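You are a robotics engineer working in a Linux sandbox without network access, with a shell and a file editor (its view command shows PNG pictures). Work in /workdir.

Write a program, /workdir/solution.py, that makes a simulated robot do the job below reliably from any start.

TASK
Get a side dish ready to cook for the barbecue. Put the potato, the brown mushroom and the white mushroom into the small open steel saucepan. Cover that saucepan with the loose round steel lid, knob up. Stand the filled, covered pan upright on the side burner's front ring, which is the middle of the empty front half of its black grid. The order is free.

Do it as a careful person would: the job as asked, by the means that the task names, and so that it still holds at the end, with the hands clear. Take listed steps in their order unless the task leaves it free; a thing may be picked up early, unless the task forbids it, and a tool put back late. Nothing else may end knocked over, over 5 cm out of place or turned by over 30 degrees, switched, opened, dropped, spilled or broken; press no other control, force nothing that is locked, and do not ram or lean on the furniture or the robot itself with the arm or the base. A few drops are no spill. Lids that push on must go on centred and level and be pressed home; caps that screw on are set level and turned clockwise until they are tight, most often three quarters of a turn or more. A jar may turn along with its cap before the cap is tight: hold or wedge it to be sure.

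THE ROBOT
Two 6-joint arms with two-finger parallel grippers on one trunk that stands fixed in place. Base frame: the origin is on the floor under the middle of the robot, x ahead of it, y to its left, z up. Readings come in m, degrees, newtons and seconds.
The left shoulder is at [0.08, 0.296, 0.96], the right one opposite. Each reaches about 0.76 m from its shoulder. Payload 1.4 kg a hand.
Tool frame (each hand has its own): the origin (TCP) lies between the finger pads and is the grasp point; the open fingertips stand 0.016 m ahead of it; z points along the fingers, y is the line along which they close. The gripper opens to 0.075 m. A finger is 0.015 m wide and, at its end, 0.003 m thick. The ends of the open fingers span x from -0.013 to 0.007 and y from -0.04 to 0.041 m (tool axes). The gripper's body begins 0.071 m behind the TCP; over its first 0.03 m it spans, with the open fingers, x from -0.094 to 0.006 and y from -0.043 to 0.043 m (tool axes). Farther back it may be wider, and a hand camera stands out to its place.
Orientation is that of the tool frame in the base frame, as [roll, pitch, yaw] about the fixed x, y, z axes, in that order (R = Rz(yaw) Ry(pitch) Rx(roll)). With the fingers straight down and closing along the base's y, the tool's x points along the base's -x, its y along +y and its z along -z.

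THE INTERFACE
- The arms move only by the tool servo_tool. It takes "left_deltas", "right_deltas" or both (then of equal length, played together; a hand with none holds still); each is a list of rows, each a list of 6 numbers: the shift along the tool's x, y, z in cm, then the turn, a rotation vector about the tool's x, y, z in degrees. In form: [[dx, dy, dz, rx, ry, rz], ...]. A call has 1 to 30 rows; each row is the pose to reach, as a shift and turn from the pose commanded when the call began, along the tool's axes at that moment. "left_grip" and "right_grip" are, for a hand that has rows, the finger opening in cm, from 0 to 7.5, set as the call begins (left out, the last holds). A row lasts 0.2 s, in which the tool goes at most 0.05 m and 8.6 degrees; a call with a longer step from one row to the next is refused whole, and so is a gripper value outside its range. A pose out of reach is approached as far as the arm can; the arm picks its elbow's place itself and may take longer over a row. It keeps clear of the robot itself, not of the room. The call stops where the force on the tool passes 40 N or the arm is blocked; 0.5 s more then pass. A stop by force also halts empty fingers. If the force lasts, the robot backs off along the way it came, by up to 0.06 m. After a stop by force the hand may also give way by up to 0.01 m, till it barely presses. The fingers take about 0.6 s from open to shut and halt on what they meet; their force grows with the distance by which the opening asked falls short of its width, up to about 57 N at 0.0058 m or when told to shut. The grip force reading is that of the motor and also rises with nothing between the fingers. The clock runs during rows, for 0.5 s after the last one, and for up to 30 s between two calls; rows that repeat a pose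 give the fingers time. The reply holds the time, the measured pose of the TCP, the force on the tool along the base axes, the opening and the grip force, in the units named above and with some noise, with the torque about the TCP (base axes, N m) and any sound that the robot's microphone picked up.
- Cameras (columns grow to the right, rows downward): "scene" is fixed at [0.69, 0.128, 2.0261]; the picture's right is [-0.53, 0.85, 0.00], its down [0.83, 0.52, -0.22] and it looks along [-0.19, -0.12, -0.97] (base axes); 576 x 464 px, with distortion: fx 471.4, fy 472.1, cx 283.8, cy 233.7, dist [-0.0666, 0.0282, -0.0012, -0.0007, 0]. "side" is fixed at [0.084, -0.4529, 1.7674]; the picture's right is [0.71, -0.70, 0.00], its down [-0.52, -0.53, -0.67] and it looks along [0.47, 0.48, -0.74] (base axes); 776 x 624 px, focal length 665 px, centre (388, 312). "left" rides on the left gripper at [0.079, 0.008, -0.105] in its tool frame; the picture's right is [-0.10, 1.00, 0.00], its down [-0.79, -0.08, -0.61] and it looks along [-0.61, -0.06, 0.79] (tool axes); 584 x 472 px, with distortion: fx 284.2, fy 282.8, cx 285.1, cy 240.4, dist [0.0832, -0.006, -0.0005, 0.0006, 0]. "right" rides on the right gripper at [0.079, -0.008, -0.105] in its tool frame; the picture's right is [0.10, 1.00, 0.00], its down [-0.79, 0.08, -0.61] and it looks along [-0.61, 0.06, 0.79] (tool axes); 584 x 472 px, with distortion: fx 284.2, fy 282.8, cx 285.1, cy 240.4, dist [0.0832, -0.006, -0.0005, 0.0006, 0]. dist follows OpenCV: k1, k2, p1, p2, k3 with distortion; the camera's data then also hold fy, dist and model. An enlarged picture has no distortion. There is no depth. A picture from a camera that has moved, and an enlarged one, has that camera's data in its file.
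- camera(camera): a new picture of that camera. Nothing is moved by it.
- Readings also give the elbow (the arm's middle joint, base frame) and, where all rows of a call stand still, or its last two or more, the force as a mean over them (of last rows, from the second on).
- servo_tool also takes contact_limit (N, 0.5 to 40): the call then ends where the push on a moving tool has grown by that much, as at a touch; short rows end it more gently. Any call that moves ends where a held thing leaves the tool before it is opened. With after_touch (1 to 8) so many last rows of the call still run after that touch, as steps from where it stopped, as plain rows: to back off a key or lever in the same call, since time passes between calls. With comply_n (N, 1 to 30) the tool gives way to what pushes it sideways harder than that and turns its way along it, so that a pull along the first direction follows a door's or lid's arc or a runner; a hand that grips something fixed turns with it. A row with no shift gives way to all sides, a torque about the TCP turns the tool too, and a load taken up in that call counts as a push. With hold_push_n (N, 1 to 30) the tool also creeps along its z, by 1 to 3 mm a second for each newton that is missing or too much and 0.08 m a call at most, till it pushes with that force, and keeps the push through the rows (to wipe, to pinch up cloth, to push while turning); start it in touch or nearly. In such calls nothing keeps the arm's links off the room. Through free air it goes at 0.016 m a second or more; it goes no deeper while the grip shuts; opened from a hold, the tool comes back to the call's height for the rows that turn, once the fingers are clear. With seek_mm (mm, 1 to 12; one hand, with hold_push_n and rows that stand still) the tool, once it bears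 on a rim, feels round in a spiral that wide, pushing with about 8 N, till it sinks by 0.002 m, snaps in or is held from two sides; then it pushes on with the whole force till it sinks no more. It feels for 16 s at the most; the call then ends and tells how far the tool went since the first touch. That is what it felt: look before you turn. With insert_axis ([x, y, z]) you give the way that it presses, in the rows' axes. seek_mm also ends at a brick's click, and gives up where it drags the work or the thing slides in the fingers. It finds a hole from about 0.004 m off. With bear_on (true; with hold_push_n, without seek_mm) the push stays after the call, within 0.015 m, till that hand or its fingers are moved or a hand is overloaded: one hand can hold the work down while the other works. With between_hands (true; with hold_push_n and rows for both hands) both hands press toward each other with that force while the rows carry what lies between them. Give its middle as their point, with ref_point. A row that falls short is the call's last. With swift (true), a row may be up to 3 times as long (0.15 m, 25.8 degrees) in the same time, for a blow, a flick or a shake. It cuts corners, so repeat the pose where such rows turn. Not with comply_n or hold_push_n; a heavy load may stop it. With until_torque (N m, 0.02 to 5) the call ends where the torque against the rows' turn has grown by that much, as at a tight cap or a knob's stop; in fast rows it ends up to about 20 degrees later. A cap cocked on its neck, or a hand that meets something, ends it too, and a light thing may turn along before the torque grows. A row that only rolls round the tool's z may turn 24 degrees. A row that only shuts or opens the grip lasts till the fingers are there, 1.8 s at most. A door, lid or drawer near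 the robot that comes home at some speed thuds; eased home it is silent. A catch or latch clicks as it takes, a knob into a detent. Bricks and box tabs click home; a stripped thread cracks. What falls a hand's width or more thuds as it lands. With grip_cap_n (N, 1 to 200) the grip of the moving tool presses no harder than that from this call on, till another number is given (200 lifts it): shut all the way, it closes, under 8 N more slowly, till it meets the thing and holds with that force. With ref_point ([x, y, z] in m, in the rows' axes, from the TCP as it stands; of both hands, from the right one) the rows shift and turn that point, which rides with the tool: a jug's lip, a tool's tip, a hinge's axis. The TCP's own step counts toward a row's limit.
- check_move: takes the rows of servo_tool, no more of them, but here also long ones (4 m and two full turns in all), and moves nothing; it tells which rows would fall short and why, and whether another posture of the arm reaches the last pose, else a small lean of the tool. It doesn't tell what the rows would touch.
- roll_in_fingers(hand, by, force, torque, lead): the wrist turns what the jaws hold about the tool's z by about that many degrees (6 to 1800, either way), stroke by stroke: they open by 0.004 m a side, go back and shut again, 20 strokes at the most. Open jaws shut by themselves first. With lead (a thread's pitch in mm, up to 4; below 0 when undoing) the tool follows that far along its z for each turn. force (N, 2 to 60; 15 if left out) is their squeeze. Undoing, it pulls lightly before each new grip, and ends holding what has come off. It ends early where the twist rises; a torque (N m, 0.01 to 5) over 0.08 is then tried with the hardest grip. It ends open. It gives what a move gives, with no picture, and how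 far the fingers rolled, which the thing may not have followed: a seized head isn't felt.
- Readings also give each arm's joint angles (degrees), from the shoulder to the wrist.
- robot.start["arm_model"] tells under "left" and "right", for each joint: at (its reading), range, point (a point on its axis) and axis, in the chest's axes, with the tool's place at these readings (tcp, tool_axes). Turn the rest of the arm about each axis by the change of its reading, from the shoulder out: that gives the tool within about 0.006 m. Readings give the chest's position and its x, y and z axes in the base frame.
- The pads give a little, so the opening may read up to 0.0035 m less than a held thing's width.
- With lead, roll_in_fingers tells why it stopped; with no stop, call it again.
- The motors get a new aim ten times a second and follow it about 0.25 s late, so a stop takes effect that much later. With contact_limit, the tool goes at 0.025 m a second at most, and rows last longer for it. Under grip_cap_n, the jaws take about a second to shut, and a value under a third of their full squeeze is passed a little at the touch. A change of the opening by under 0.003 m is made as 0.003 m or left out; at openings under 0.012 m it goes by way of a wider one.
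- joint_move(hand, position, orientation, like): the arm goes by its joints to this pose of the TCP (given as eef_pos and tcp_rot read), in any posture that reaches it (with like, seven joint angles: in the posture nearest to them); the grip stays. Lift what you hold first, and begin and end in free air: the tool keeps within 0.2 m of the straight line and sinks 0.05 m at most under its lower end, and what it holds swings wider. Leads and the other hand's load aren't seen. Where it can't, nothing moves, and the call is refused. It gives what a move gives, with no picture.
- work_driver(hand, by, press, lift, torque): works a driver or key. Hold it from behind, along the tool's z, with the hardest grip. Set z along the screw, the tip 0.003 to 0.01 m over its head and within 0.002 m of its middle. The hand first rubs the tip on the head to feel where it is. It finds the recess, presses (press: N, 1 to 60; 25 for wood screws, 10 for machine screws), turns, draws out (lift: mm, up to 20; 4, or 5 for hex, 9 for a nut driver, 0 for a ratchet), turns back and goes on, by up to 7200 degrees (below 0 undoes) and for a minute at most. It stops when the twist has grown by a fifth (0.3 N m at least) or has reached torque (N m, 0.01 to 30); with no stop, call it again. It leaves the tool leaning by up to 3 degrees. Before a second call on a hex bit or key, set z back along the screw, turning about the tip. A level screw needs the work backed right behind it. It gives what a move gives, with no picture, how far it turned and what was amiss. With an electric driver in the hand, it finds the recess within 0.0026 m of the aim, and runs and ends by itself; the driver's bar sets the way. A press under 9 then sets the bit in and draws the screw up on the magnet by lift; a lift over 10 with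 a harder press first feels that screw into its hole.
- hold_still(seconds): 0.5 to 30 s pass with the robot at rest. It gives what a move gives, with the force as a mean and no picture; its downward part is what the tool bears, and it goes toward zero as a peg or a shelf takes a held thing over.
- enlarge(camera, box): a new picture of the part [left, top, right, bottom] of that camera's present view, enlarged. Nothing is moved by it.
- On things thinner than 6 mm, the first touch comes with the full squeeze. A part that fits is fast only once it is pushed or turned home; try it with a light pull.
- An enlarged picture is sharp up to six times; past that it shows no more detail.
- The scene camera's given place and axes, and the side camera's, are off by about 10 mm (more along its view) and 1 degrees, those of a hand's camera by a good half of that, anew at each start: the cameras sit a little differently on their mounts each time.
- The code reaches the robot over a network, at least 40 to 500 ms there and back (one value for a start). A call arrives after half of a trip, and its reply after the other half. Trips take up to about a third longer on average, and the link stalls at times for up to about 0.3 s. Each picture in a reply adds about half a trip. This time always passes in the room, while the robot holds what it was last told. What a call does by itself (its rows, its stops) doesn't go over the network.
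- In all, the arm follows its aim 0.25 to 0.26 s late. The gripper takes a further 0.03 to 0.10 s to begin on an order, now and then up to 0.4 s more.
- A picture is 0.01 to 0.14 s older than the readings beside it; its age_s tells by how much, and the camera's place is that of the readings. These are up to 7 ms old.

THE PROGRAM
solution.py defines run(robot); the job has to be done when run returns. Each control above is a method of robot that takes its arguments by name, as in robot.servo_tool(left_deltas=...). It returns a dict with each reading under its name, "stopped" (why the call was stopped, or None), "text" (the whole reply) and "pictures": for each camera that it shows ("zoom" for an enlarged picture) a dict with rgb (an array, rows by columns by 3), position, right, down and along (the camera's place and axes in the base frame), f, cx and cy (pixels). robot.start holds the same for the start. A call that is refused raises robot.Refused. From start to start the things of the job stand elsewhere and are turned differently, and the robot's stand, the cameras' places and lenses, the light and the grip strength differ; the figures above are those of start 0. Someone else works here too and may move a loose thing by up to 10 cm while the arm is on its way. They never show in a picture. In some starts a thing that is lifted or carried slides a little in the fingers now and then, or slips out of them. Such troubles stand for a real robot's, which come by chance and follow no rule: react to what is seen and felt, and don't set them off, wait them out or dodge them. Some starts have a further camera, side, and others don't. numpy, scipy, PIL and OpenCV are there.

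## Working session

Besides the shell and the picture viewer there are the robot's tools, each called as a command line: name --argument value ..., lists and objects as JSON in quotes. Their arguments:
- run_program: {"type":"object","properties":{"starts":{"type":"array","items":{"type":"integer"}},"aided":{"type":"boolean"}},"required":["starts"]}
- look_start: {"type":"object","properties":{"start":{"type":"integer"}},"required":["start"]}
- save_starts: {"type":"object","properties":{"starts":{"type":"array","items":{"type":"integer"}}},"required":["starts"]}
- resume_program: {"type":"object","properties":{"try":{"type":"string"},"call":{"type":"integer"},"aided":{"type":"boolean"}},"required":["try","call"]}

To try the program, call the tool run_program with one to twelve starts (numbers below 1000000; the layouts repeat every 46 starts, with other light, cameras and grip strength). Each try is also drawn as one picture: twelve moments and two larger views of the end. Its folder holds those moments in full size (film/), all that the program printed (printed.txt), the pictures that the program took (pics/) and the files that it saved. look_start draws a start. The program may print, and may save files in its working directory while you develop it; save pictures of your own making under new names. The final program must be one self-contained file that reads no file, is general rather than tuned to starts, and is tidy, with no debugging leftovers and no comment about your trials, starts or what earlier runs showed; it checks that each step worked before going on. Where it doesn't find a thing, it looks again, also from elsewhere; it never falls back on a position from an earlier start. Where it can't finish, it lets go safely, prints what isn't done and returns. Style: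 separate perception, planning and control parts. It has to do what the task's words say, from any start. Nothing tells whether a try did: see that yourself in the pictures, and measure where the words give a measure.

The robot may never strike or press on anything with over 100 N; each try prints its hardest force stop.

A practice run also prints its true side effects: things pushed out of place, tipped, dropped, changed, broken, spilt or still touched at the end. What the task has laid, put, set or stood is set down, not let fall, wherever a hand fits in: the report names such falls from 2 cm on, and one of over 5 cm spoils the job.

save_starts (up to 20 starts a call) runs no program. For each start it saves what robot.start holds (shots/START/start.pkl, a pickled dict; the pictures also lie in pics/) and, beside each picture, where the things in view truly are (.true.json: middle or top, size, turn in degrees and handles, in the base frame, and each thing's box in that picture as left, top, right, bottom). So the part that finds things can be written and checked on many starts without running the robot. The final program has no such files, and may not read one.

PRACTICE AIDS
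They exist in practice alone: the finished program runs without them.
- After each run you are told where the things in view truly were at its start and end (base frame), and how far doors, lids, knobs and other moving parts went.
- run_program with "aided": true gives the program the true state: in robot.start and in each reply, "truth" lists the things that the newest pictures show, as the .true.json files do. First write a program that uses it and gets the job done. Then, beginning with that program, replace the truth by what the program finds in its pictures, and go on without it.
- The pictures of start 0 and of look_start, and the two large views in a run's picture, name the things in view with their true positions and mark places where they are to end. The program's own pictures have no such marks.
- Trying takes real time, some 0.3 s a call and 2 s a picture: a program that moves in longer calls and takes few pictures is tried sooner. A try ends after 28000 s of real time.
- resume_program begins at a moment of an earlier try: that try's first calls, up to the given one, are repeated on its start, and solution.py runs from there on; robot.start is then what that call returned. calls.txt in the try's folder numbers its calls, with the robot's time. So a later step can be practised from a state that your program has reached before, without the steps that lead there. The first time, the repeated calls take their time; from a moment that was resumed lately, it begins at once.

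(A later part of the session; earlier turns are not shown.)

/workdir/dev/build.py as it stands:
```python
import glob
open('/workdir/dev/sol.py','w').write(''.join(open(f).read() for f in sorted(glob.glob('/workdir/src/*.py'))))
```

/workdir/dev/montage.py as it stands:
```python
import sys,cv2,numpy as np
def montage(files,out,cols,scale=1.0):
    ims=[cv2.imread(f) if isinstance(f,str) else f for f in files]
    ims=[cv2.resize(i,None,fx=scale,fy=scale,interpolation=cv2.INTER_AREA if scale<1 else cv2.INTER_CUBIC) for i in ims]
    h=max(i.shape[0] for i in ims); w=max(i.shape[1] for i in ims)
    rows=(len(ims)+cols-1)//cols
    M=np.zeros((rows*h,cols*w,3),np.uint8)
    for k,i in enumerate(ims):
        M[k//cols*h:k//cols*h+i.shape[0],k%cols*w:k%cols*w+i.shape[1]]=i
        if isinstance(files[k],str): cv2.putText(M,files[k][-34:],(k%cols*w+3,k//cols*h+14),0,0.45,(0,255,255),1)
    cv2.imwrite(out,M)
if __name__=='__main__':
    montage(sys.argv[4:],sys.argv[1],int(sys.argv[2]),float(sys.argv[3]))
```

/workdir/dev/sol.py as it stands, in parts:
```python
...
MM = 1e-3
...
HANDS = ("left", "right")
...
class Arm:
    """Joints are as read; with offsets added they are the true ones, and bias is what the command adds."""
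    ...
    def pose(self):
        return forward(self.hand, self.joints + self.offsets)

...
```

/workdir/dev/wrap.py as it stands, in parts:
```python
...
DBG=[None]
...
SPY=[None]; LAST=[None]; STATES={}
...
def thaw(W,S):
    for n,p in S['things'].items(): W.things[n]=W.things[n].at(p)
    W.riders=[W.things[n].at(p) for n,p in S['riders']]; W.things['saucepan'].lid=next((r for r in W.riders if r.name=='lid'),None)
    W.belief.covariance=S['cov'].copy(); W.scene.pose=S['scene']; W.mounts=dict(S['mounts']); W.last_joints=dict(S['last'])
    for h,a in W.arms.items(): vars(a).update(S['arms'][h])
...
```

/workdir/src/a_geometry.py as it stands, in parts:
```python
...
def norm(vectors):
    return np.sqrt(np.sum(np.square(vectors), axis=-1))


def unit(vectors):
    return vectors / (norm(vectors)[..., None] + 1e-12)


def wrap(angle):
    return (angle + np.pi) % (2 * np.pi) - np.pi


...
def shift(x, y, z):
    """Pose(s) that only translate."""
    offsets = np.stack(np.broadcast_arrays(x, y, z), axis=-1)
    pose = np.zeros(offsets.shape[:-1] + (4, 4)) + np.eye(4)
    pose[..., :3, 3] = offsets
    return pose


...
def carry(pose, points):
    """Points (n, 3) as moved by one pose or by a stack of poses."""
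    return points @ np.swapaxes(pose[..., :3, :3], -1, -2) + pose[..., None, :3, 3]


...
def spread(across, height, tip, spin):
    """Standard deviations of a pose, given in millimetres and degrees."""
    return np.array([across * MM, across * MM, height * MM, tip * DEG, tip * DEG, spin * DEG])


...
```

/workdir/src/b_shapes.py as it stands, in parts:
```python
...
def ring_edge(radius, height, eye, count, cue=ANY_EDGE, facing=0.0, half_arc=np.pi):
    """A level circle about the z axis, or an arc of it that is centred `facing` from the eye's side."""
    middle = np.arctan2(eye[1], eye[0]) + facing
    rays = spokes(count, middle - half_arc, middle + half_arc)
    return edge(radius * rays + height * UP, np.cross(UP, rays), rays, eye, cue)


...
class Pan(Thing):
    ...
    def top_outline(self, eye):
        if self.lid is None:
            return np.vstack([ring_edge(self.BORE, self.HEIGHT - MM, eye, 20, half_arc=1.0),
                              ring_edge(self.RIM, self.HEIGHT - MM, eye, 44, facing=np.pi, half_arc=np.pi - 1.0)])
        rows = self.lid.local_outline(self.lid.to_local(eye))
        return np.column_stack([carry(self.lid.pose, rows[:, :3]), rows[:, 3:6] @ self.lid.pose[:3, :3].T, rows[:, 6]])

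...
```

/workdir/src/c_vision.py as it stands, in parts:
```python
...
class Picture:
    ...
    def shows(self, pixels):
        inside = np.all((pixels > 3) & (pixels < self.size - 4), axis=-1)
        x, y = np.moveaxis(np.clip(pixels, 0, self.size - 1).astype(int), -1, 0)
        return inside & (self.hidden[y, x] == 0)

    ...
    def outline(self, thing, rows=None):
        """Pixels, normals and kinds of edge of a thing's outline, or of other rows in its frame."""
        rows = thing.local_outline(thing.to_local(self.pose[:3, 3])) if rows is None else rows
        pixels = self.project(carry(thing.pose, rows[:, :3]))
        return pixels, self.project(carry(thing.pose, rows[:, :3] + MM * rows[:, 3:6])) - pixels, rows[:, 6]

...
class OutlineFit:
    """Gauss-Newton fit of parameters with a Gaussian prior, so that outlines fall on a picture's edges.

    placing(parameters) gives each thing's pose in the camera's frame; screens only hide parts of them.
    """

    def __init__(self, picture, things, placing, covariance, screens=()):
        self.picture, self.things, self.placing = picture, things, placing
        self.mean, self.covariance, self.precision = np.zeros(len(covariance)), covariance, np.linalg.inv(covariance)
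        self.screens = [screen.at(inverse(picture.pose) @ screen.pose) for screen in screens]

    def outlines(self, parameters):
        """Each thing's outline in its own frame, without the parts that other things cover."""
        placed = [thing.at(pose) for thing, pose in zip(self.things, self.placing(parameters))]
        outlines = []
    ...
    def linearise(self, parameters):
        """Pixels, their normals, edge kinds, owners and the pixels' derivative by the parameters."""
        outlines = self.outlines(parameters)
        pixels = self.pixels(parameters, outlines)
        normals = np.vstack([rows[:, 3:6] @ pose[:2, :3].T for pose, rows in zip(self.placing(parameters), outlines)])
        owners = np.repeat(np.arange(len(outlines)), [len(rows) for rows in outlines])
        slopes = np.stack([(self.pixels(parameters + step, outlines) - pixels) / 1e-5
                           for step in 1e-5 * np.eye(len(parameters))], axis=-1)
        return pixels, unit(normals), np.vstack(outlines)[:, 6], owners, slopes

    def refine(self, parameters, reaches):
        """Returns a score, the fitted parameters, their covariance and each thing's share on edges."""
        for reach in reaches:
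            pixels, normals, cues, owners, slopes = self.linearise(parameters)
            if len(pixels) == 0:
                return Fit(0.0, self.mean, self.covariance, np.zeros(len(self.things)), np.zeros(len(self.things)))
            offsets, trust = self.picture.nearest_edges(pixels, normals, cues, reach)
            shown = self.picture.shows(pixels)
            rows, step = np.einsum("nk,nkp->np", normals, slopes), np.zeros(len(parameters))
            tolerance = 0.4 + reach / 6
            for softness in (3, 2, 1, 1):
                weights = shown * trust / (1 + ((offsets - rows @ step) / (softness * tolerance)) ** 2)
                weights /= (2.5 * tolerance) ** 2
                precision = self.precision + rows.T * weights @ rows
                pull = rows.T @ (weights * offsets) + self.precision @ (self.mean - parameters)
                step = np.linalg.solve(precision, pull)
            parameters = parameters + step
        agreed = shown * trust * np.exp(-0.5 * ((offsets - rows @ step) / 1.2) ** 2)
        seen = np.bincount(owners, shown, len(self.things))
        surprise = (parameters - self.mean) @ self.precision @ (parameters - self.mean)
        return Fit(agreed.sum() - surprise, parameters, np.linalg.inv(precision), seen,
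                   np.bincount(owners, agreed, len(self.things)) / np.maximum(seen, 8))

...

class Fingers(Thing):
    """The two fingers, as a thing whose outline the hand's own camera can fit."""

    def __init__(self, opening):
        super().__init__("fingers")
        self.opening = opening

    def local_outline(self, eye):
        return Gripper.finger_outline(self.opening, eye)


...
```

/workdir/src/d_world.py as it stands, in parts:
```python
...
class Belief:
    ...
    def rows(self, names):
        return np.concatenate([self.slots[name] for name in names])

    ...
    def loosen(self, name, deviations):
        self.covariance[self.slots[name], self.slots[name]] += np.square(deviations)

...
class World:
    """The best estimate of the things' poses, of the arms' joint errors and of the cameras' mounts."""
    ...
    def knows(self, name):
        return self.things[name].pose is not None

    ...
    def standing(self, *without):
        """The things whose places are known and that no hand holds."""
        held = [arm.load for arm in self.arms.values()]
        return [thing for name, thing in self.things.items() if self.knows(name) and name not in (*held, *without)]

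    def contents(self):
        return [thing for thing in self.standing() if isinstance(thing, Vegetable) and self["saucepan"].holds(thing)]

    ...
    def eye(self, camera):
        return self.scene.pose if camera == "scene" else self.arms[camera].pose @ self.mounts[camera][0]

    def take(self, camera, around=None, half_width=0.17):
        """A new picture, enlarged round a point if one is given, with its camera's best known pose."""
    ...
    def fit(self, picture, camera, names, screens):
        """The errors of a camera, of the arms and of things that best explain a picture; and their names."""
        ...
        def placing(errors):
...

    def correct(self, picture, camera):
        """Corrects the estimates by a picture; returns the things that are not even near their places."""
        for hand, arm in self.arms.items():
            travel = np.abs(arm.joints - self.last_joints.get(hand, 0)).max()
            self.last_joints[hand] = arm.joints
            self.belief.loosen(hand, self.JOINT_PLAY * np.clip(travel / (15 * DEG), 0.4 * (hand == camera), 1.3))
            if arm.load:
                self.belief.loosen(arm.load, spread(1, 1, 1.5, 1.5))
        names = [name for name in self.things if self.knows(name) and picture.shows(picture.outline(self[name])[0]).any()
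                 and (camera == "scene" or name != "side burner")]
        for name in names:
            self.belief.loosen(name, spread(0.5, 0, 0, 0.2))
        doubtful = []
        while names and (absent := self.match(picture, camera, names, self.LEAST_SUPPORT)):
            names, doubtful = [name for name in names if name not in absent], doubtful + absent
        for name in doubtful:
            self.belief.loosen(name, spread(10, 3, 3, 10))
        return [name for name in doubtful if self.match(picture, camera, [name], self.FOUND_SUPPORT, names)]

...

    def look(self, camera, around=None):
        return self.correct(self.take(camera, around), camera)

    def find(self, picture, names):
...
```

View /workdir/runs/012_start0/film.png

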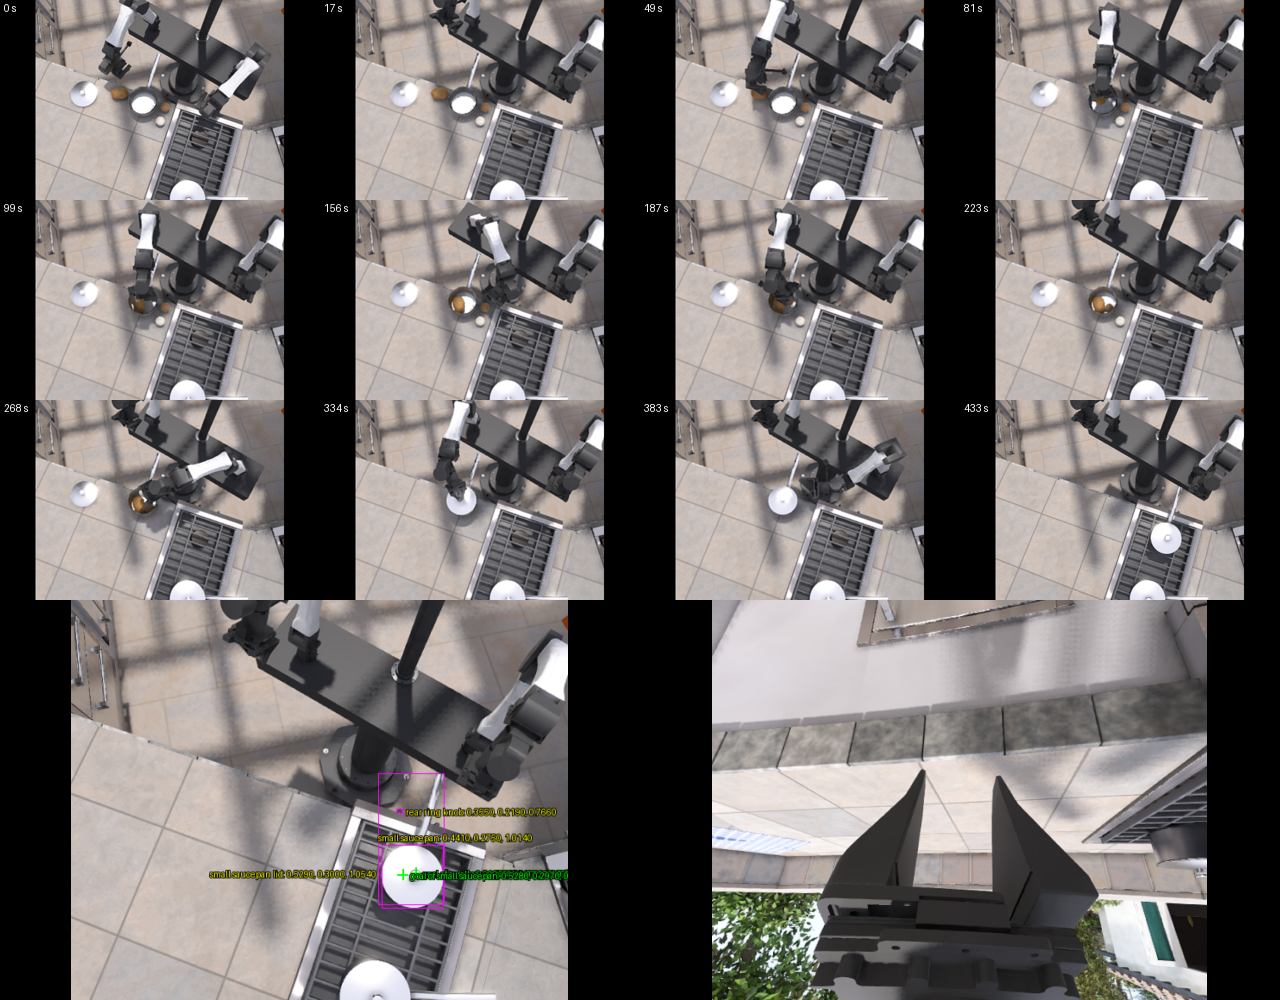

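```bash
cd /workdir; cut -c1-200 runs/012_start0/dbg.txt; echo; cut -c1-200 runs/012_start2/dbg.txt
```

```text
1   way 0.6
5   way 0.6
9   look s G86/160(0,0,1) S82/104(2,0,3) L80/76(0,2,5) P95/48(0,1,4) B95/48(0,0,2) W98/48(0,0,2) 
10   look s G65/7(0,0,3) S77/80(1,0,5) P74/48(0,1,6) B88/48(1,0,5) W94/48(1,0,4) 
11   look l S80/66(-3,-5,9) B58/48(-3,-5,8) W76/33(-3,-5,10) 
12   look r S63/119(0,0,0) L32/65(0,0,0) P41/48(0,0,0) B33/27(0,0,0) W61/22(0,0,0) ABSENT ['lid', 'brown mushroom']
12   look r S63/120(-34,-5,-36) P48/48(-27,-2,-33) W63/22(-37,-2,-43) 
12   look r L76/61(12,5,0) 
12   look r B64/32(-2,-3,-1) 
12 SURVEY est  pan 528,-54,920 y-167 | L 141,-311,0 | P 25,-139,26 | B -45,107,25 | W 35,128,26 | ring -2,363,28
12 SURVEY true pan 532,-63,920 y-167 | M -44,110,22 top44 t0 | M 34,128,22 top44 t0 | P 25,-141,26 top53 t0 | L 131,-317,19 top39 t0 | ring -4,360,28
12 PLAN r P PotatoIntoPan 2
12   row -24,15,30 -2,5 [ 0.04  0.15  0.29  0.01 -0.01  0.01 -2.23  0.33  0.18  0.02  0.15]
13   fingers (0.075,) -> 0.075
13   way 0.6
15   look r S61/33(4,-8,3) L74/55(8,-7,2) P42/48(3,-8,3) 
15   replan 1.7
15   way 0.6
17   look r S87/18(0,0,0) L72/54(0,0,0) P33/48(0,0,0) ABSENT ['potato']
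17   look r S86/18(2,0,2) L73/54(2,0,2) 
17   look r P73/48(4,3,0) 
17   replan 2.1
20   settle 0,1,-3,0,0,0 -> 1,0,0,0,0,0
21   look r S85/21(0,0,0) L66/43(0,0,0) P75/48(0,0,0) 
23   settle 1,-3,1,0,0,0 -> 0,0,1,0,0,0
24   look r S83/16(2,-2,1) L96/27(0,-3,0) P72/48(1,-3,0) 
28   settle -2,-1,-5,0,1,0 -> 0,1,2,0,0,0
29   look r L89/15(2,0,1) P63/44(2,0,1) 
31   settle 2,0,3,0,-1,0 -> -1,0,1,0,0,0
32   fingers (0, 20.0) -> 0.0627
33   look r L94/15(0,0,0) P63/40(0,1,0) 
33   replan 1.0
33   way 0.6
36   look r S81/45(2,-1,0) P69/40(0,0,0) B78/24(0,-4,0) 
37   look s S93/36(0,0,1) L32/6(-3,0,2) P18/8(-1,0,1) B89/48(3,6,-2) W95/48(0,0,1) 
37   replan 1.1
39   settle 1,2,-4,0,0,0 -> -1,0,-1,0,0,0
40   look r S83/45(1,-1,0) P67/41(0,0,0) B77/22(1,-1,0) 
41   look s S90/37(0,0,0) P30/9(-1,0,1) B90/48(0,0,0) W95/48(0,0,0) 
41   replan 1.2
43   settle 1,0,-8,0,1,0 -> -1,0,1,0,0,0
44   look r S75/40(2,0,1) P67/27(1,0,0) B91/12(2,-1,1) 
45   look s S89/30(0,0,0) B90/48(0,0,0) W95/48(0,0,0) 
45   replan 1.2
46   settle 1,0,0,0,0,0 -> 1,0,0,0,0,0
47   look r S62/33(0,1,1) P71/16(0,0,0) 
48   settle -1,-1,1,0,0,0 -> -1,-1,1,0,0,0
49   fingers (np.float64(0.07),) -> 0.0699
50   way 0.6
52   look s G86/160(0,0,-1) S84/104(-2,0,0) L73/76(-10,-3,3) P85/39(9,-5,0) B95/48(0,0,0) W97/48(0,0,0) 
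53   look s G46/7(0,0,1) S75/80(1,-1,1) P78/39(0,0,1) B89/48(0,0,1) W95/48(0,0,1) 
53 SURVEY est  pan 530,-54,920 y-167 | L 134,-311,2 | P 22,-15,29 | B -44,110,23 | W 35,128,26 | ring -3,363,27
53 SURVEY true pan 533,-63,920 y-167 | M -45,110,22 top44 t0 | M 33,128,22 top44 t0 | P 18,-15,30 top57 t0 | L 130,-317,19 top39 t0 | ring -5,360,28
53 PLAN r B MushroomIntoPan 2
53   row -11,47,-6 -3,6 [ 0.86 -0.07  0.    0.01  0.04  0.02  1.66 -0.1   0.07  0.01  0.11]
54   fingers (np.float64(0.07139999999999999),) -> 0.0699
54   way 0.6
56   look r S52/107(-1,1,-2) L71/38(5,3,0) P91/9(0,1,-2) B56/48(-2,0,-2) W62/44(-3,1,-4) 
56   replan 2.1
56   way 0.6
58   look r S68/79(0,2,2) L74/13(1,2,2) B57/48(-1,1,2) W76/33(-1,2,2) 
58   replan 2.0
61   settle -1,2,-3,0,0,0 -> 0,0,0,0,0,0
62   look r S47/78(0,0,1) L62/22(-1,0,1) B60/48(0,0,0) W69/32(0,0,1) 
66   settle 2,-2,-3,0,1,0 -> -1,-1,3,0,0,0
67   look r S51/59(1,-1,-1) L16/12(0,-1,-1) B52/48(1,-1,-1) W59/27(1,-1,-1) 
70   settle 2,-1,-5,0,0,0 -> -1,0,1,0,0,0
71   look r S51/37(0,1,-1) L0/10(0,0,-1) B42/48(1,1,0) W75/11(1,0,0) 
71   settle 0,0,1,0,0,0 -> 0,0,1,0,0,0
72   fingers (0, 4.0) -> 0.0461
73   look r S52/37(0,0,0) L0/9(0,0,0) B51/21(0,0,0) 
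73   replan 1.4
73   way 0.6
76   look r S72/38(-5,-3,-2) P68/13(-5,-3,-2) B56/21(0,0,0) 
77   look s G64/19(0,0,1) S85/52(0,-1,0) P71/14(0,0,0) B22/6(0,-4,1) W96/48(0,0,0) 
77   replan 1.6
81   settle -4,-1,0,0,1,0 -> 0,0,-1,0,0,0
82   look r S65/40(1,0,1) P55/11(0,0,1) B52/21(0,0,0) 
83   look s G65/16(0,0,0) S84/52(0,0,0) P71/17(0,0,0) B51/7(0,-1,0) W96/48(0,0,0) 
83   replan 1.7
86   settle 1,1,-8,-1,1,0 -> 0,1,-1,0,0,0
87   look r S62/44(0,0,1) P68/16(-1,0,0) B40/21(0,0,0) 
88   look s G60/16(0,0,0) S92/49(0,0,0) P66/11(0,0,0) W96/48(0,0,0) 
88   replan 1.8
89   settle 0,2,0,0,0,0 -> 0,2,0,0,0,0
90   look r S68/33(-1,0,0) B87/10(0,0,0) 
91   settle -1,1,0,0,0,0 -> -1,1,0,0,0,0
92   fingers (np.float64(0.0564),) -> 0.0559
93   way 0.6
95   look s G85/160(0,0,-1) S83/104(-1,0,0) L78/76(-1,-1,0) P90/38(0,0,0) B56/35(0,13,-1) W97/48(0,0,0) 
96   look s G46/7(0,0,0) S83/80(1,0,1) P77/39(0,0,1) B40/34(0,0,1) W95/48(0,0,1) 
96 SURVEY est  pan 531,-55,921 y-167 | L 132,-312,0 | P 22,-16,28 | B 10,49,47 | W 35,128,25 | ring -2,363,27
96 SURVEY true pan 533,-63,920 y-167 | M 7,37,25 top66 t58 | M 33,128,22 top44 t0 | P 18,-15,30 top57 t0 | L 130,-317,19 top39 t0 | ring -5,360,28
96 PLAN l W MushroomIntoPan 7
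96   row -24,40,-10 0,6 [ 0.88  0.3   0.01 -0.03 -0.02  0.03  6.19 -0.19  0.2   0.    0.23]
97   fingers (np.float64(0.07139999999999999),) -> 0.0711
97   way 0.6
99   look l S70/62(0,0,0) L32/22(0,0,0) W67/48(0,0,0) ABSENT ['lid']
99   look l S74/61(-4,-8,-2) B0/6(-4,-8,-2) W67/48(-4,-9,-3) 
99   look l L39/23(0,0,0) ABSENT ['lid']
99   replan 7.1
99   way 0.6
101   look l S72/39(0,0,0) L15/40(0,0,0) W77/48(0,0,0) ABSENT ['lid']
101   look l S77/39(-2,-3,0) W77/48(-2,-3,-1) 
101   look l L13/38(0,0,0) ABSENT ['lid']
101   replan 6.9
103   settle -1,-3,-4,0,0,0 -> 0,-1,-2,0,0,0
104   look l S76/38(0,0,0) L16/43(0,0,0) W82/48(0,0,0) ABSENT ['lid']
104   look l S76/38(1,0,0) W82/48(0,0,0) 
104   look l L10/41(0,0,0) ABSENT ['lid']
105   settle 2,0,1,0,0,0 -> 2,0,1,0,0,0
106   look l S58/26(0,0,0) L0/26(0,0,0) W76/48(0,0,0) ABSENT ['lid']
106   look l S63/26(0,1,-1) W74/48(0,0,-1) 
106   look l L5/21(0,0,0) ABSENT ['lid']
109   settle 2,2,0,0,0,0 -> 0,0,0,0,0,0
110   look l S70/20(1,1,-1) L0/14(2,2,-2) W79/48(1,1,-1) 
111   settle 1,1,-1,0,0,0 -> 1,0,0,0,0,0
112   fingers (0, 4.0) -> 0.0473
113   look l S60/30(0,0,0) L1/21(0,0,0) W80/25(0,0,0) ABSENT ['lid']
113   look l S61/30(0,0,0) W80/25(1,-2,0) 
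113   look l L1/20(0,0,0) ABSENT ['lid']
113   replan 5.5
113   way 0.6
115   look l S54/62(-3,-4,3) L78/49(5,-2,4) P80/21(-3,-4,3) B9/15(-2,-4,3) W90/25(0,0,0) 
116   look s G54/7(0,0,0) S81/58(0,-1,0) P82/28(0,0,0) B50/13(0,0,0) W10/6(0,0,0) 
116   replan 5.3
120   settle -3,-1,2,0,0,0 -> 1,1,4,0,0,0
121   look l S51/63(1,0,1) L79/49(0,1,2) P74/19(1,0,1) B3/16(1,0,1) W90/25(0,0,0) 
122   look s G61/6(0,0,0) S82/60(0,0,0) P82/30(0,0,0) B39/18(0,0,0) 
122   replan 5.3
125   settle 2,0,-11,1,1,0 -> 0,-1,1,0,0,0
126   look l S49/71(1,-1,-2) L70/49(0,-2,-3) P89/11(0,-1,-2) B1/12(1,-1,-2) W88/25(0,0,0) 
127   look s G63/6(0,0,0) S87/57(0,0,0) P81/23(0,0,0) B34/15(0,0,0) 
127   replan 5.4
128   settle -1,0,0,0,0,0 -> -1,0,0,0,0,0
129   look l S65/79(0,0,1) L69/29(1,-2,0) W92/12(0,0,0) 
131   settle -2,-1,1,0,0,0 -> 0,0,1,0,0,0
132   fingers (np.float64(0.0564),) -> 0.0561
133   way 0.6
135   look s G85/160(0,0,-1) S86/104(-1,0,0) L70/76(-12,-1,2) P90/32(0,0,0) B55/36(0,1,0) W70/48(0,16,-1) 
136   look s G53/7(0,0,0) S89/80(0,0,0) P79/32(0,0,0) B38/36(0,0,0) W31/48(0,0,0) ABSENT ['white mushroom']
136   look s G53/7(0,0,0) S89/80(0,0,0) P78/39(0,0,0) B38/36(0,0,0) 
136   look s W63/48(-9,-2,-1) 
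136 SURVEY est  pan 528,-51,921 y-166 | L 136,-307,-1 | P 22,-15,28 | B 11,50,47 | W -37,0,49 | ring -5,362,27
136 SURVEY true pan 532,-63,920 y-167 | M 9,37,24 top66 t58 | M -39,-7,24 top62 t46 | P 19,-15,30 top57 t0 | L 131,-317,19 top39 t0 | ring -4,360,28
136 PLAN r L OnPan 0
136   row 39,53,-1 -2,2 [ 0.71  0.    0.   -6.04  0.    0.01]
137   fingers (np.float64(0.0504),) -> 0.05
137   way 0.6
139   look r S77/51(1,0,-4) L61/68(4,1,-4) 
139   replan 0.4
139   way 0.6
141   look r S72/39(4,0,3) L64/72(2,-2,2) 
141   replan 0.4
143   settle 2,-2,-4,0,0,0 -> 0,0,-1,0,0,0
144   look r S77/35(1,0,1) L66/72(0,0,0) 
148   settle 2,3,-2,0,0,0 -> -1,0,2,0,0,0
149   look r S66/25(0,0,0) L45/51(0,-1,0) 
152   settle 2,0,-6,0,0,0 -> -2,0,1,0,0,0
153   look r S60/17(1,0,-1) L36/53(1,-1,1) 
153   settle -1,0,2,0,0,0 -> -1,0,2,0,0,0
154   fingers (0, 200.0) -> 0.0265
155   look r S69/17(0,0,0) L50/36(3,1,-1) 
155   replan 0.0
155   way 0.6
157   look r S80/21(0,0,0) L28/37(0,0,0) P24/17(0,0,0) B7/30(0,0,0) W5/20(0,0,0) ABSENT ['lid', 'brown mushroom', 'white mushroom']
157   look r S42/49(-6,2,-1) P64/16(-7,1,-2) 
157   look r L69/35(-1,3,3) 
157   look r B11/48(0,0,0) ABSENT ['brown mushroom']
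157   look r W15/15(0,-3,-1) 
158   look s G62/10(0,0,0) S82/22(0,-1,0) L85/42(-1,-3,0) B4/7(0,-1,0) 
158   replan 0.0
162   settle -5,-1,13,1,-1,1 -> 0,0,-3,0,0,0
163   look r S87/26(0,0,0) L67/35(0,0,0) P70/13(0,0,0) B10/48(0,0,0) W16/9(0,0,0) ABSENT ['brown mushroom']
163   look r S86/26(1,-1,0) L68/35(-1,1,1) P69/13(0,-1,0) W16/9(0,-1,0) 
163   look r B9/48(0,0,0) ABSENT ['brown mushroom']
164   look s G62/10(0,0,0) S73/21(0,0,0) L84/44(0,-1,0) B1/7(0,0,0) 
164   replan 0.0
166   settle 0,0,-5,0,0,0 -> 0,-1,-1,0,0,0
167   look r S55/34(0,0,0) L61/36(0,0,0) P74/15(0,0,0) B14/35(0,0,0) W26/15(0,0,0) ABSENT ['brown mushroom']
167   look r S55/34(-1,0,0) L62/37(-1,0,0) P75/15(-1,0,0) W22/15(-1,2,-1) 
167   look r B14/33(0,0,0) ABSENT ['brown mushroom']
168   look s G60/10(0,0,0) S79/20(0,0,0) L87/43(0,-1,0) B4/9(1,0,0) 
168   replan 0.0
171   settle 1,0,-2,0,1,-1 -> 0,-1,-2,0,0,0
172   look r S57/25(0,-1,0) L65/36(0,0,0) P66/9(0,0,0) B18/8(0,0,0) W0/6(0,0,0) 
174   fingers (np.float64(0.0424),) -> 0.0425
175   way 0.6
177   look s G85/160(0,0,0) S84/40(-1,0,0) L80/76(0,-1,0) B0/9(0,0,0) 
178   look s G46/7(0,0,0) S87/17(0,0,0) L83/76(0,0,0) B0/9(0,0,0) 
178 SURVEY est  pan 529,-51,921 y-167 | L -1,0,85 | P 19,-16,28 | B 11,50,48 | W -38,-2,46 | ring -7,363,27
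178 SURVEY true pan 532,-63,920 y-167 | M 9,37,24 top66 t58 | M -39,-7,24 top62 t46 | P 19,-15,30 top57 t0 | L -1,0,106 top125 t0 | ring -4,360,28
178 PLAN l S OnRing 0
178   row -58,79,-116 -4,-2 [ 0.03 -0.01  0.    3.43  0.01  0.  ]
179   fingers (0.039,) -> 0.0391
179   way 0.6
181   look l S68/30(3,1,4) L62/50(5,2,4) 
181   replan 0.1
181   way 0.6
183   look l S61/34(-1,-1,1) L86/23(-1,-1,1) 
183   replan 0.1
185   settle -1,0,-5,0,0,0 -> -1,0,-1,0,0,0
186   look l S60/32(0,0,0) L74/22(0,0,0) 
188   settle 3,-3,5,0,0,0 -> 0,0,0,0,0,0
189   look l S53/30(-1,0,0) L94/15(0,0,0) 
191   settle 1,0,-3,0,0,0 -> -1,1,1,0,0,0
192   look l S53/30(-1,0,0) L75/7(0,0,0) 
192   settle -1,0,1,0,-1,0 -> -1,0,1,0,-1,0
193   fingers (0, 200.0) -> 0.0156
194   look l S62/37(1,0,0) 
194   replan 0.0
194   way 0.6
196   look l S62/35(-1,-1,0) 
197   look s G55/98(0,0,-1) S83/85(4,-5,-5) 
197   replan 0.0
199   settle -8,0,5,0,-1,-1 -> -2,-1,-1,-1,0,0
200   look l S49/36(-1,0,0) 
201   look s G58/99(0,0,0) S88/77(0,1,0) 
201   replan 0.0
204   settle 3,0,-9,-1,1,1 -> 0,0,1,0,0,0
205   look l S50/37(-1,-1,0) 
206   look s G58/101(0,0,0) S84/76(0,2,1) 
206   replan 0.0
207   settle 1,0,0,0,0,0 -> 1,0,0,0,0,0
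208   look l S67/32(-1,0,-1) 
211   fingers (0.031,) -> 0.0308
212   way 0.6
214   look s G82/130(0,0,0) S89/40(1,0,0) L74/76(-2,-1,0) 
215   look s G59/113(0,0,0) S62/17(0,-1,0) L67/76(0,0,1) 
215 SURVEY est  pan 519,310,941 y-163 | L -1,2,87 | P 22,-12,28 | B 6,53,48 | W -36,-4,47 | ring 1,2,6
215 SURVEY true pan 531,299,948 y-165 | M 7,38,24 top66 t58 | M -39,-8,24 top62 t46 | P 19,-13,30 top57 t0 | L -2,1,106 top125 t0 | ring -3,-2,0

1   way 0.6
5   way 0.6
9   look s G81/157(-1,-2,18) S77/104(5,4,18) L77/76(-1,10,19) P93/48(1,8,18) B97/48(3,3,18) W95/48(1,3,18) 
10   look s G39/6(0,0,3) S67/85(1,1,7) L76/19(0,4,8) P76/48(1,3,8) B88/48(1,0,6) W90/48(1,1,5) 
11   look l S73/107(-6,2,-12) L53/26(-2,5,-13) P47/23(-3,3,-10) B64/48(-8,1,-12) W51/31(-8,3,-16) 
12   look r S66/92(0,0,0) L81/68(0,0,0) P21/28(0,0,0) ABSENT ['potato']
12   look r S66/95(-15,10,-1) L81/67(-10,13,-6) 
12   look r P85/28(-7,-6,-2) 
12 SURVEY est  pan 536,18,920 y-167 | L 135,-243,0 | P 17,-145,24 | B -45,110,25 | W 34,128,26 | ring -4,363,28
12 SURVEY true pan 532,8,920 y-167 | M -44,110,22 top44 t0 | M 34,128,22 top44 t0 | P 25,-142,26 top53 t0 | L 135,-245,19 top39 t0 | ring -4,360,28
12 PLAN l P PotatoIntoPan 3
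12   row -17,54,20 0,7 [ 0.41 -0.33  0.14  0.02  0.01  0.01 -3.97  0.1  -0.26  0.03  0.12]
13   fingers (0.075,) -> 0.0749
13   way 0.7
15   look l L59/56(-8,-11,3) P81/13(-3,-7,2) 
15   replan 2.9
15   way 0.6
17   look l S18/28(0,0,0) L58/27(0,0,0) P66/48(0,0,0) ABSENT ['saucepan']
17   look l L56/27(4,4,-1) P66/48(5,3,-2) 
17   look l S44/27(0,0,0) ABSENT ['saucepan']
17   replan 3.1
19   settle 1,2,-10,0,0,0 -> 1,0,1,0,0,0
20   look l S21/29(0,0,0) L66/24(0,0,0) P68/48(0,0,0) ABSENT ['saucepan']
20   look l L68/24(1,0,0) P68/48(0,-1,0) 
20   look l S32/32(0,0,0) ABSENT ['saucepan']
23   settle 1,0,2,0,0,0 -> 0,0,-1,0,0,0
24   look l S30/28(0,0,0) L70/21(0,0,0) P66/48(0,0,0) ABSENT ['saucepan']
24   look l L70/21(2,1,0) P64/48(2,0,0) 
24   look l S36/27(0,0,0) ABSENT ['saucepan']
25   settle 0,0,-1,0,0,0 -> 0,0,-1,0,0,0
26   look l S47/24(-4,1,-2) L94/8(1,-1,0) P63/42(2,-1,0) 
27   settle 2,-1,-2,0,0,0 -> -1,-1,0,0,0,0
28   fingers (0, 20.0) -> 0.067
29   look l S37/23(-1,0,0) L88/9(0,0,0) P67/31(1,-1,0) 
29   replan 0.6
29   way 0.6
31   look l S56/49(0,0,-2) L73/28(4,2,-1) P73/31(1,0,0) W76/15(-1,0,-3) 
32   look s G63/7(0,0,0) S86/37(5,1,-2) L79/25(0,0,0) P90/10(3,2,-2) B88/48(0,0,0) W91/48(0,0,0) 
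32   replan 0.6
35   settle -2,-1,11,-1,-1,0 -> -1,1,0,0,0,0
36   look l S49/51(-1,-2,1) L54/56(-2,-3,1) P74/29(1,0,0) W69/10(-1,-2,0) 
37   look s G84/8(0,0,0) S81/35(1,0,0) L80/32(0,0,0) P84/7(-1,0,0) B88/48(0,0,0) W89/48(0,0,0) 
37   replan 0.6
39   settle 2,-1,-16,1,2,0 -> 0,-1,1,0,0,0
40   look l S41/41(0,-1,1) L49/12(0,-1,2) P89/16(0,0,0) W65/24(0,0,1) 
41   look s G80/8(0,0,0) S77/39(0,0,0) L79/31(0,0,0) B88/48(0,0,0) W91/48(0,0,0) 
41   replan 0.6
43   settle 0,-1,-3,0,0,0 -> 0,1,1,0,0,0
44   look l S32/69(0,0,0) L8/6(0,0,0) B67/8(0,0,0) W73/23(0,0,0) ABSENT ['saucepan']
44   look l L4/16(0,0,0) P0/29(0,0,0) B66/8(0,0,0) W75/23(0,0,0) ABSENT ['potato']
44   look l L10/16(0,0,0) B63/8(0,0,0) W75/23(0,0,0) 
44   look l S44/69(0,0,0) ABSENT ['saucepan']
44   look l P0/29(0,0,0) ABSENT ['potato']
```

```bash
cd /workdir; python3 dev/montage.py pics/m.jpg 3 0.85 runs/012_start2/look_017.jpg runs/012_start2/look_040.jpg runs/012_start2/look_044.jpg runs/012_start0/look_012.jpg runs/012_start0/look_017.jpg runs/012_start0/look_157.jpg
```

```text
(no output)
```

View /workdir/pics/m.jpg

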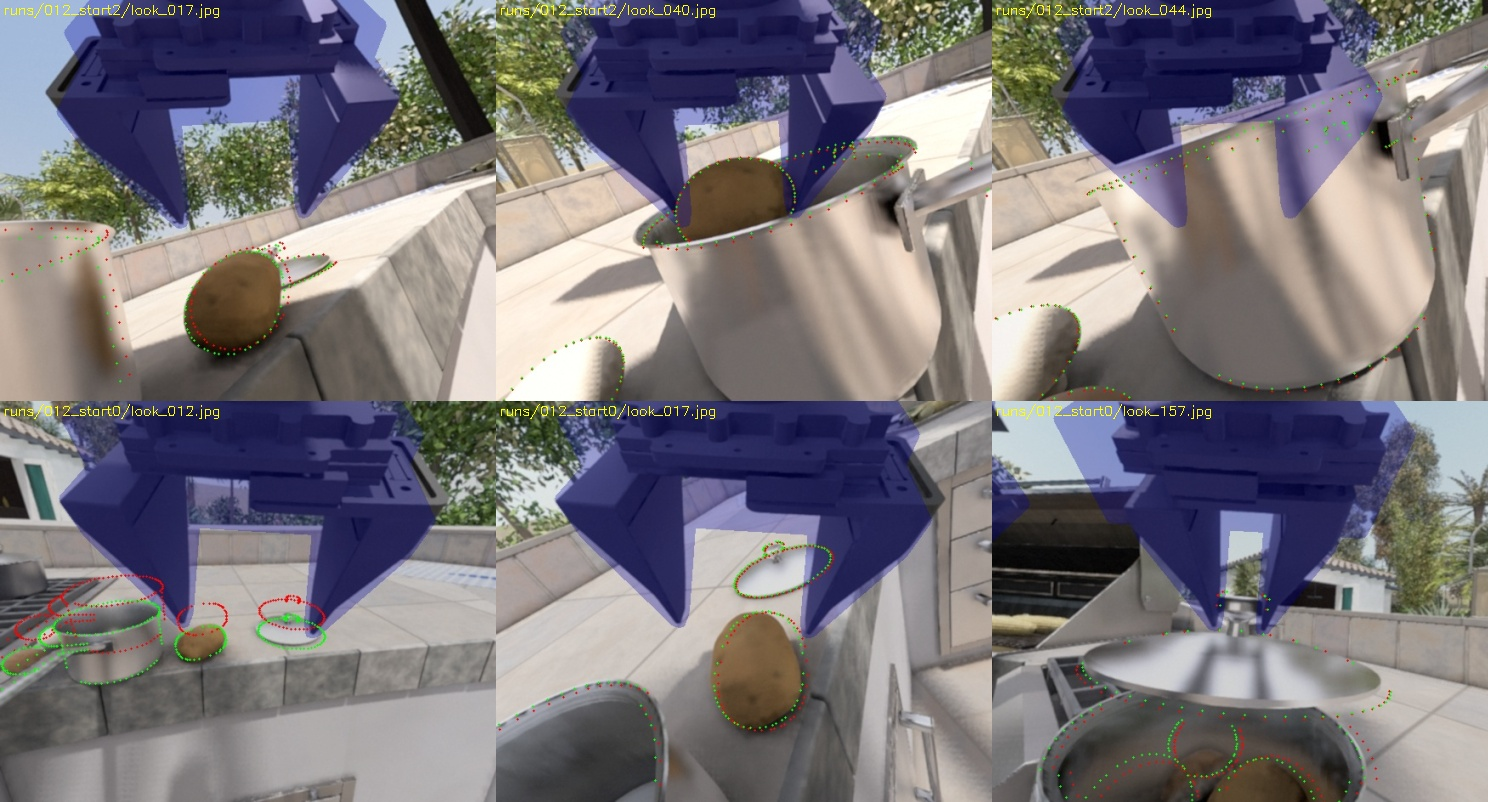

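```bash
cd /workdir; python3 - <<'E'
p='src/c_vision.py'; s=open(p).read()
s=s.replace('''        """Pixels, their normals, edge kinds, owners and the pixels' derivative by the parameters."""
        outlines = self.outlines(parameters)
        pixels = self.pixels(parameters, outlines)
        normals = np.vstack([rows[:, 3:6] @ pose[:2, :3].T for pose, rows in zip(self.placing(parameters), outlines)])
''','''        """Pixels, their normals, edge kinds, owners and the pixels' derivative by the parameters.

        A normal is one pixel long, or as long as the shapes' own error where that appears larger.
        """
        outlines, poses = self.outlines(parameters), self.placing(parameters)
        pixels = self.pixels(parameters, outlines)
        normals = unit(np.vstack([rows[:, 3:6] @ pose[:2, :3].T for pose, rows in zip(poses, outlines)]))
        depths = np.concatenate([carry(pose, rows[:, :3])[:, 2] for pose, rows in zip(poses, outlines)])
        normals *= np.clip(self.SHAPE_ERROR * self.picture.focal[0] / depths, 1, 3)[:, None]
''')
s=s.replace("return pixels, unit(normals), np.vstack(outlines)","return pixels, normals, np.vstack(outlines)")
s=s.replace('''np.einsum("nk,nkp->np", normals, slopes), np.zeros''','''np.einsum("nk,nkp->np", normals / norm(normals)[:, None] ** 2, slopes), np.zeros''')
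s=s.replace('''screens only hide parts of them.
    """
''','''screens only hide parts of them.
    """
    SHAPE_ERROR = 1.0 * MM
''')
s=s.replace('''class Fingers(Thing):''','''class Fingers(Thing):''')
open(p,'w').write(s)
p='src/b_shapes.py'; s=open(p).read()
s=s.replace('''        if self.lid is None:
            return np.vstack([ring_edge(self.BORE,''','''        if self.lid is None and eye[2] < self.HEIGHT + 0.05 * norm(eye[:2]):
            return ring_edge(self.WALL, self.HEIGHT, eye, 24, half_arc=1.1)
        if self.lid is None:
            return np.vstack([ring_edge(self.BORE,''')
open(p,'w').write(s)
p='src/d_world.py'; s=open(p).read()
s=s.replace('''        names = [name for name in self.things if self.knows(name) and picture.shows(picture.outline(self[name])[0]).any()
                 and (camera == "scene" or name != "side burner")]
        for name in names:''','''        names = [name for name in self.things if self.knows(name) and name not in ignored
                 and picture.shows(picture.outline(self[name])[0]).any()]
        for name in names:''')
s=s.replace("def correct(self, picture, camera):","def correct(self, picture, camera, ignored=()):")
s=s.replace('''    def look(self, camera, around=None):
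        return self.correct(self.take(camera, around), camera)
''','''    def look_at(self, name, camera):
        """Looks at a thing and its neighbours, and tells whether it is still there."""
        spot = self[name].ring if name == "side burner" else self[name].position
        ignored = [thing.name for thing in self.standing("side burner") if norm(thing.position - spot) > 0.2]
        ignored += [thing.name for thing in self.contents()] + ["side burner"] * (camera != "scene")
        picture = self.take(camera, spot if camera == "scene" else None)
        return name not in self.correct(picture, camera, set(ignored) - {name})
''')
open(p,'w').write(s)
E
cat > dev/replay.py <<'E'
"""Offline replay of recorded looks: replay.py run [neg]"""
from wrap import *
import wrap,os
class Fake:
    def __init__(s,L): s.L=L; s.start=L[0][2]; s.i=0; s.log=L
    def camera(s,**k): return s.L[s.i][2]
    enlarge=camera
def load(run):
    L=pickle.load(open(run+'/log.pkl','rb')); ST=pickle.load(open(run+'/states.pkl','rb')); r=Fake(L); wrap.SPY[0]=r
    W=World(r,{h:Arm(r,h) for h in HANDS}); return r,W,ST
def at(r,W,ST,i):
    r.i=i; r.log=r.L[:i+1]; thaw(W,ST[i]); n,k,o=r.L[i]; cam=k['camera']
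    return cam,W.take(cam,np.array([.5,0,.95]) if n=='enlarge' else None)
if __name__=='__main__':
    run=os.path.abspath(sys.argv[1]); r,W,ST=load(run); os.makedirs('/tmp/replay',exist_ok=True); os.chdir('/tmp/replay'); wrap.DBG[0]=sys.stdout
    for i in (map(int,sys.argv[2:]) if sys.argv[2:] else ST):
        cam,pic=at(r,W,ST,i)
        if W.knows('saucepan'): W.correct(pic,cam,['side burner']*(cam!='scene')+[t.name for t in W.contents()])
E
cat > dev/neg.py <<'E'
"""support of a thing at its right place and when its estimate is displaced"""
from replay import *
rng=np.random.default_rng(0); wrap.DBG[0]=open('/dev/null','w'); runs=[os.path.abspath(a) for a in sys.argv[1:]]; os.makedirs('/tmp/replay',exist_ok=True); os.chdir('/tmp/replay'); R={}
for run in runs:
    r,W,ST=load(run)
    for i in list(ST)[4:]:
        cam,pic=at(r,W,ST,i)
        if cam=='scene' or not W.knows('saucepan'): continue
        for t in W.standing('side burner'):
            if t in W.contents() or norm(t.position-pic.pose[:3,3])>.33: continue
            for d in (0,rng.uniform(.05,.1)):
                thaw(W,ST[i]); a=rng.uniform(0,7); W.things[t.name]=t.at(shift(d*np.cos(a),d*np.sin(a),0)@t.pose); W.belief.loosen(cam,W.JOINT_PLAY)
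                others=[o.name for o in W.standing('side burner',t.name)]
                f0,_=W.fit(pic,cam,[t.name],others); W.belief.loosen(t.name,spread(10,3,3,10)); f,sl=W.fit(pic,cam,[t.name],others)
                if f0.seen[0]>=20:
                    off=norm((W[t.name].position+f.parameters[-6:-3]-t.position)[:2])
                    R.setdefault((t.name,'right' if d==0 else 'refound' if off<.015 else 'wrong'),[]).append((round(f0.support[0]*100),round(f.support[0]*100),int(f.seen[0])))
for k in sorted(R): print(k,' '.join('%d>%d/%d'%v for v in sorted(R[k],reverse=k[1]!='right')[:14]),len(R[k]))
E
python3 dev/build.py; time python3 dev/replay.py runs/012_start2 | cut -c1-150; time python3 dev/neg.py runs/012_start0 runs/012_start2
```

```text
10   look s S75/85(1,1,5) L77/19(0,3,6) P86/48(1,2,5) B94/48(1,0,4) W95/48(1,1,4) 
11   look l S73/107(-6,2,-12) L53/26(-2,5,-13) P47/23(-3,3,-10) B64/48(-8,1,-12) W51/31(-8,3,-16) 
12   look r S66/92(0,0,0) L81/68(0,0,0) P21/28(0,0,0) ABSENT ['potato']
12   look r S66/95(-15,10,-1) L81/67(-10,13,-6) 
12   look r P85/28(-7,-6,-2) 
15   look l L61/56(-8,-11,3) P82/13(-4,-7,2) 
17   look l S62/16(1,4,-1) L57/27(3,5,-1) P81/48(3,4,-1) 
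20   look l S88/17(-8,-7,2) L66/24(0,0,1) P80/48(0,0,0) 
24   look l S89/15(-8,1,-1) L70/21(2,1,0) P82/48(2,1,0) 
26   look l S81/16(6,2,-3) L97/8(1,-1,-1) P84/42(1,0,-1) 
29   look l S74/15(0,0,0) L93/9(0,0,0) P88/31(1,-1,0) 
31   look l S72/48(-2,0,0) L75/27(4,2,-1) P90/31(0,0,0) W86/15(-2,0,-2) 
32   look s G60/7(0,0,0) S83/36(5,1,-2) L79/25(0,0,0) P93/10(3,2,-2) B93/48(0,0,0) W93/48(0,0,0) 
36   look l S67/51(-1,-3,1) L54/56(-2,-3,2) P89/29(0,0,0) W86/10(-1,-2,1) 
37   look s G86/8(0,0,0) S76/35(1,0,0) L81/31(0,0,0) P85/7(0,0,0) B93/48(0,0,0) W93/48(0,0,0) 
40   look l S60/41(0,-1,2) L54/11(1,0,3) P96/16(0,0,0) W80/24(0,0,1) 
41   look s G86/8(0,0,0) S82/39(0,0,0) L81/30(0,0,0) B93/48(0,0,0) W95/48(0,0,0) 
44   look l S65/49(1,0,1) L16/6(1,0,1) B96/8(0,0,0) W79/23(0,0,0) 
('brown mushroom', 'right') 9>12/43 15>15/45 23>25/42 24>24/19 38>32/24 70>79/48 71>81/48 72>73/48 72>75/48 75>81/48 87>91/21 88>87/22 12
('brown mushroom', 'wrong') 46>63/21 13>45/48 7>8/30 1>1/48 1>1/37 0>2/48 0>0/41 0>0/29 8
('lid', 'right') 30>34/44 54>67/52 61>75/50 66>72/21 66>82/66 70>76/52 71>80/72 75>81/23 77>80/72 9
('lid', 'wrong') 69>70/40 37>37/52 32>37/72 31>69/49 22>32/49 22>23/37 18>22/43 10>66/37 8
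('potato', 'refound') 0>88/45 1
('potato', 'right') 47>87/48 49>87/48 82>85/48 82>86/48 84>89/48 86>90/42 88>94/22 89>90/48 90>90/45 91>92/48 10
('potato', 'wrong') 47>56/48 37>66/48 24>46/35 4>4/48 0>1/38 0>0/30 0>0/27 7
('saucepan', 'right') 46>77/66 50>54/65 57>75/62 61>60/48 61>63/64 66>67/47 67>73/60 68>69/51 68>72/62 68>74/79 69>84/66 73>77/33 73>77/39 73>79/51 36
('saucepan', 'wrong') 71>70/29 61>51/48 60>65/25 51>55/75 49>68/58 49>64/34 47>62/24 46>40/72 45>59/53 45>49/41 43>41/77 42>54/58 41>42/34 41>36/70 34
('white mushroom', 'right') 41>45/48 42>53/48 67>68/25 72>72/40 73>74/32 75>75/48 79>78/36 85>86/48 87>90/48 88>90/24 90>90/48 91>92/48 92>94/23 13
('white mushroom', 'wrong') 47>47/29 47>47/23 37>42/48 33>32/48 33>29/30 31>28/48 30>64/33 18>20/48 8
real	0m6.602s
user	0m7.183s
sys	0m0.136s

real	0m49.631s
user	0m49.669s
sys	0m0.136s
```

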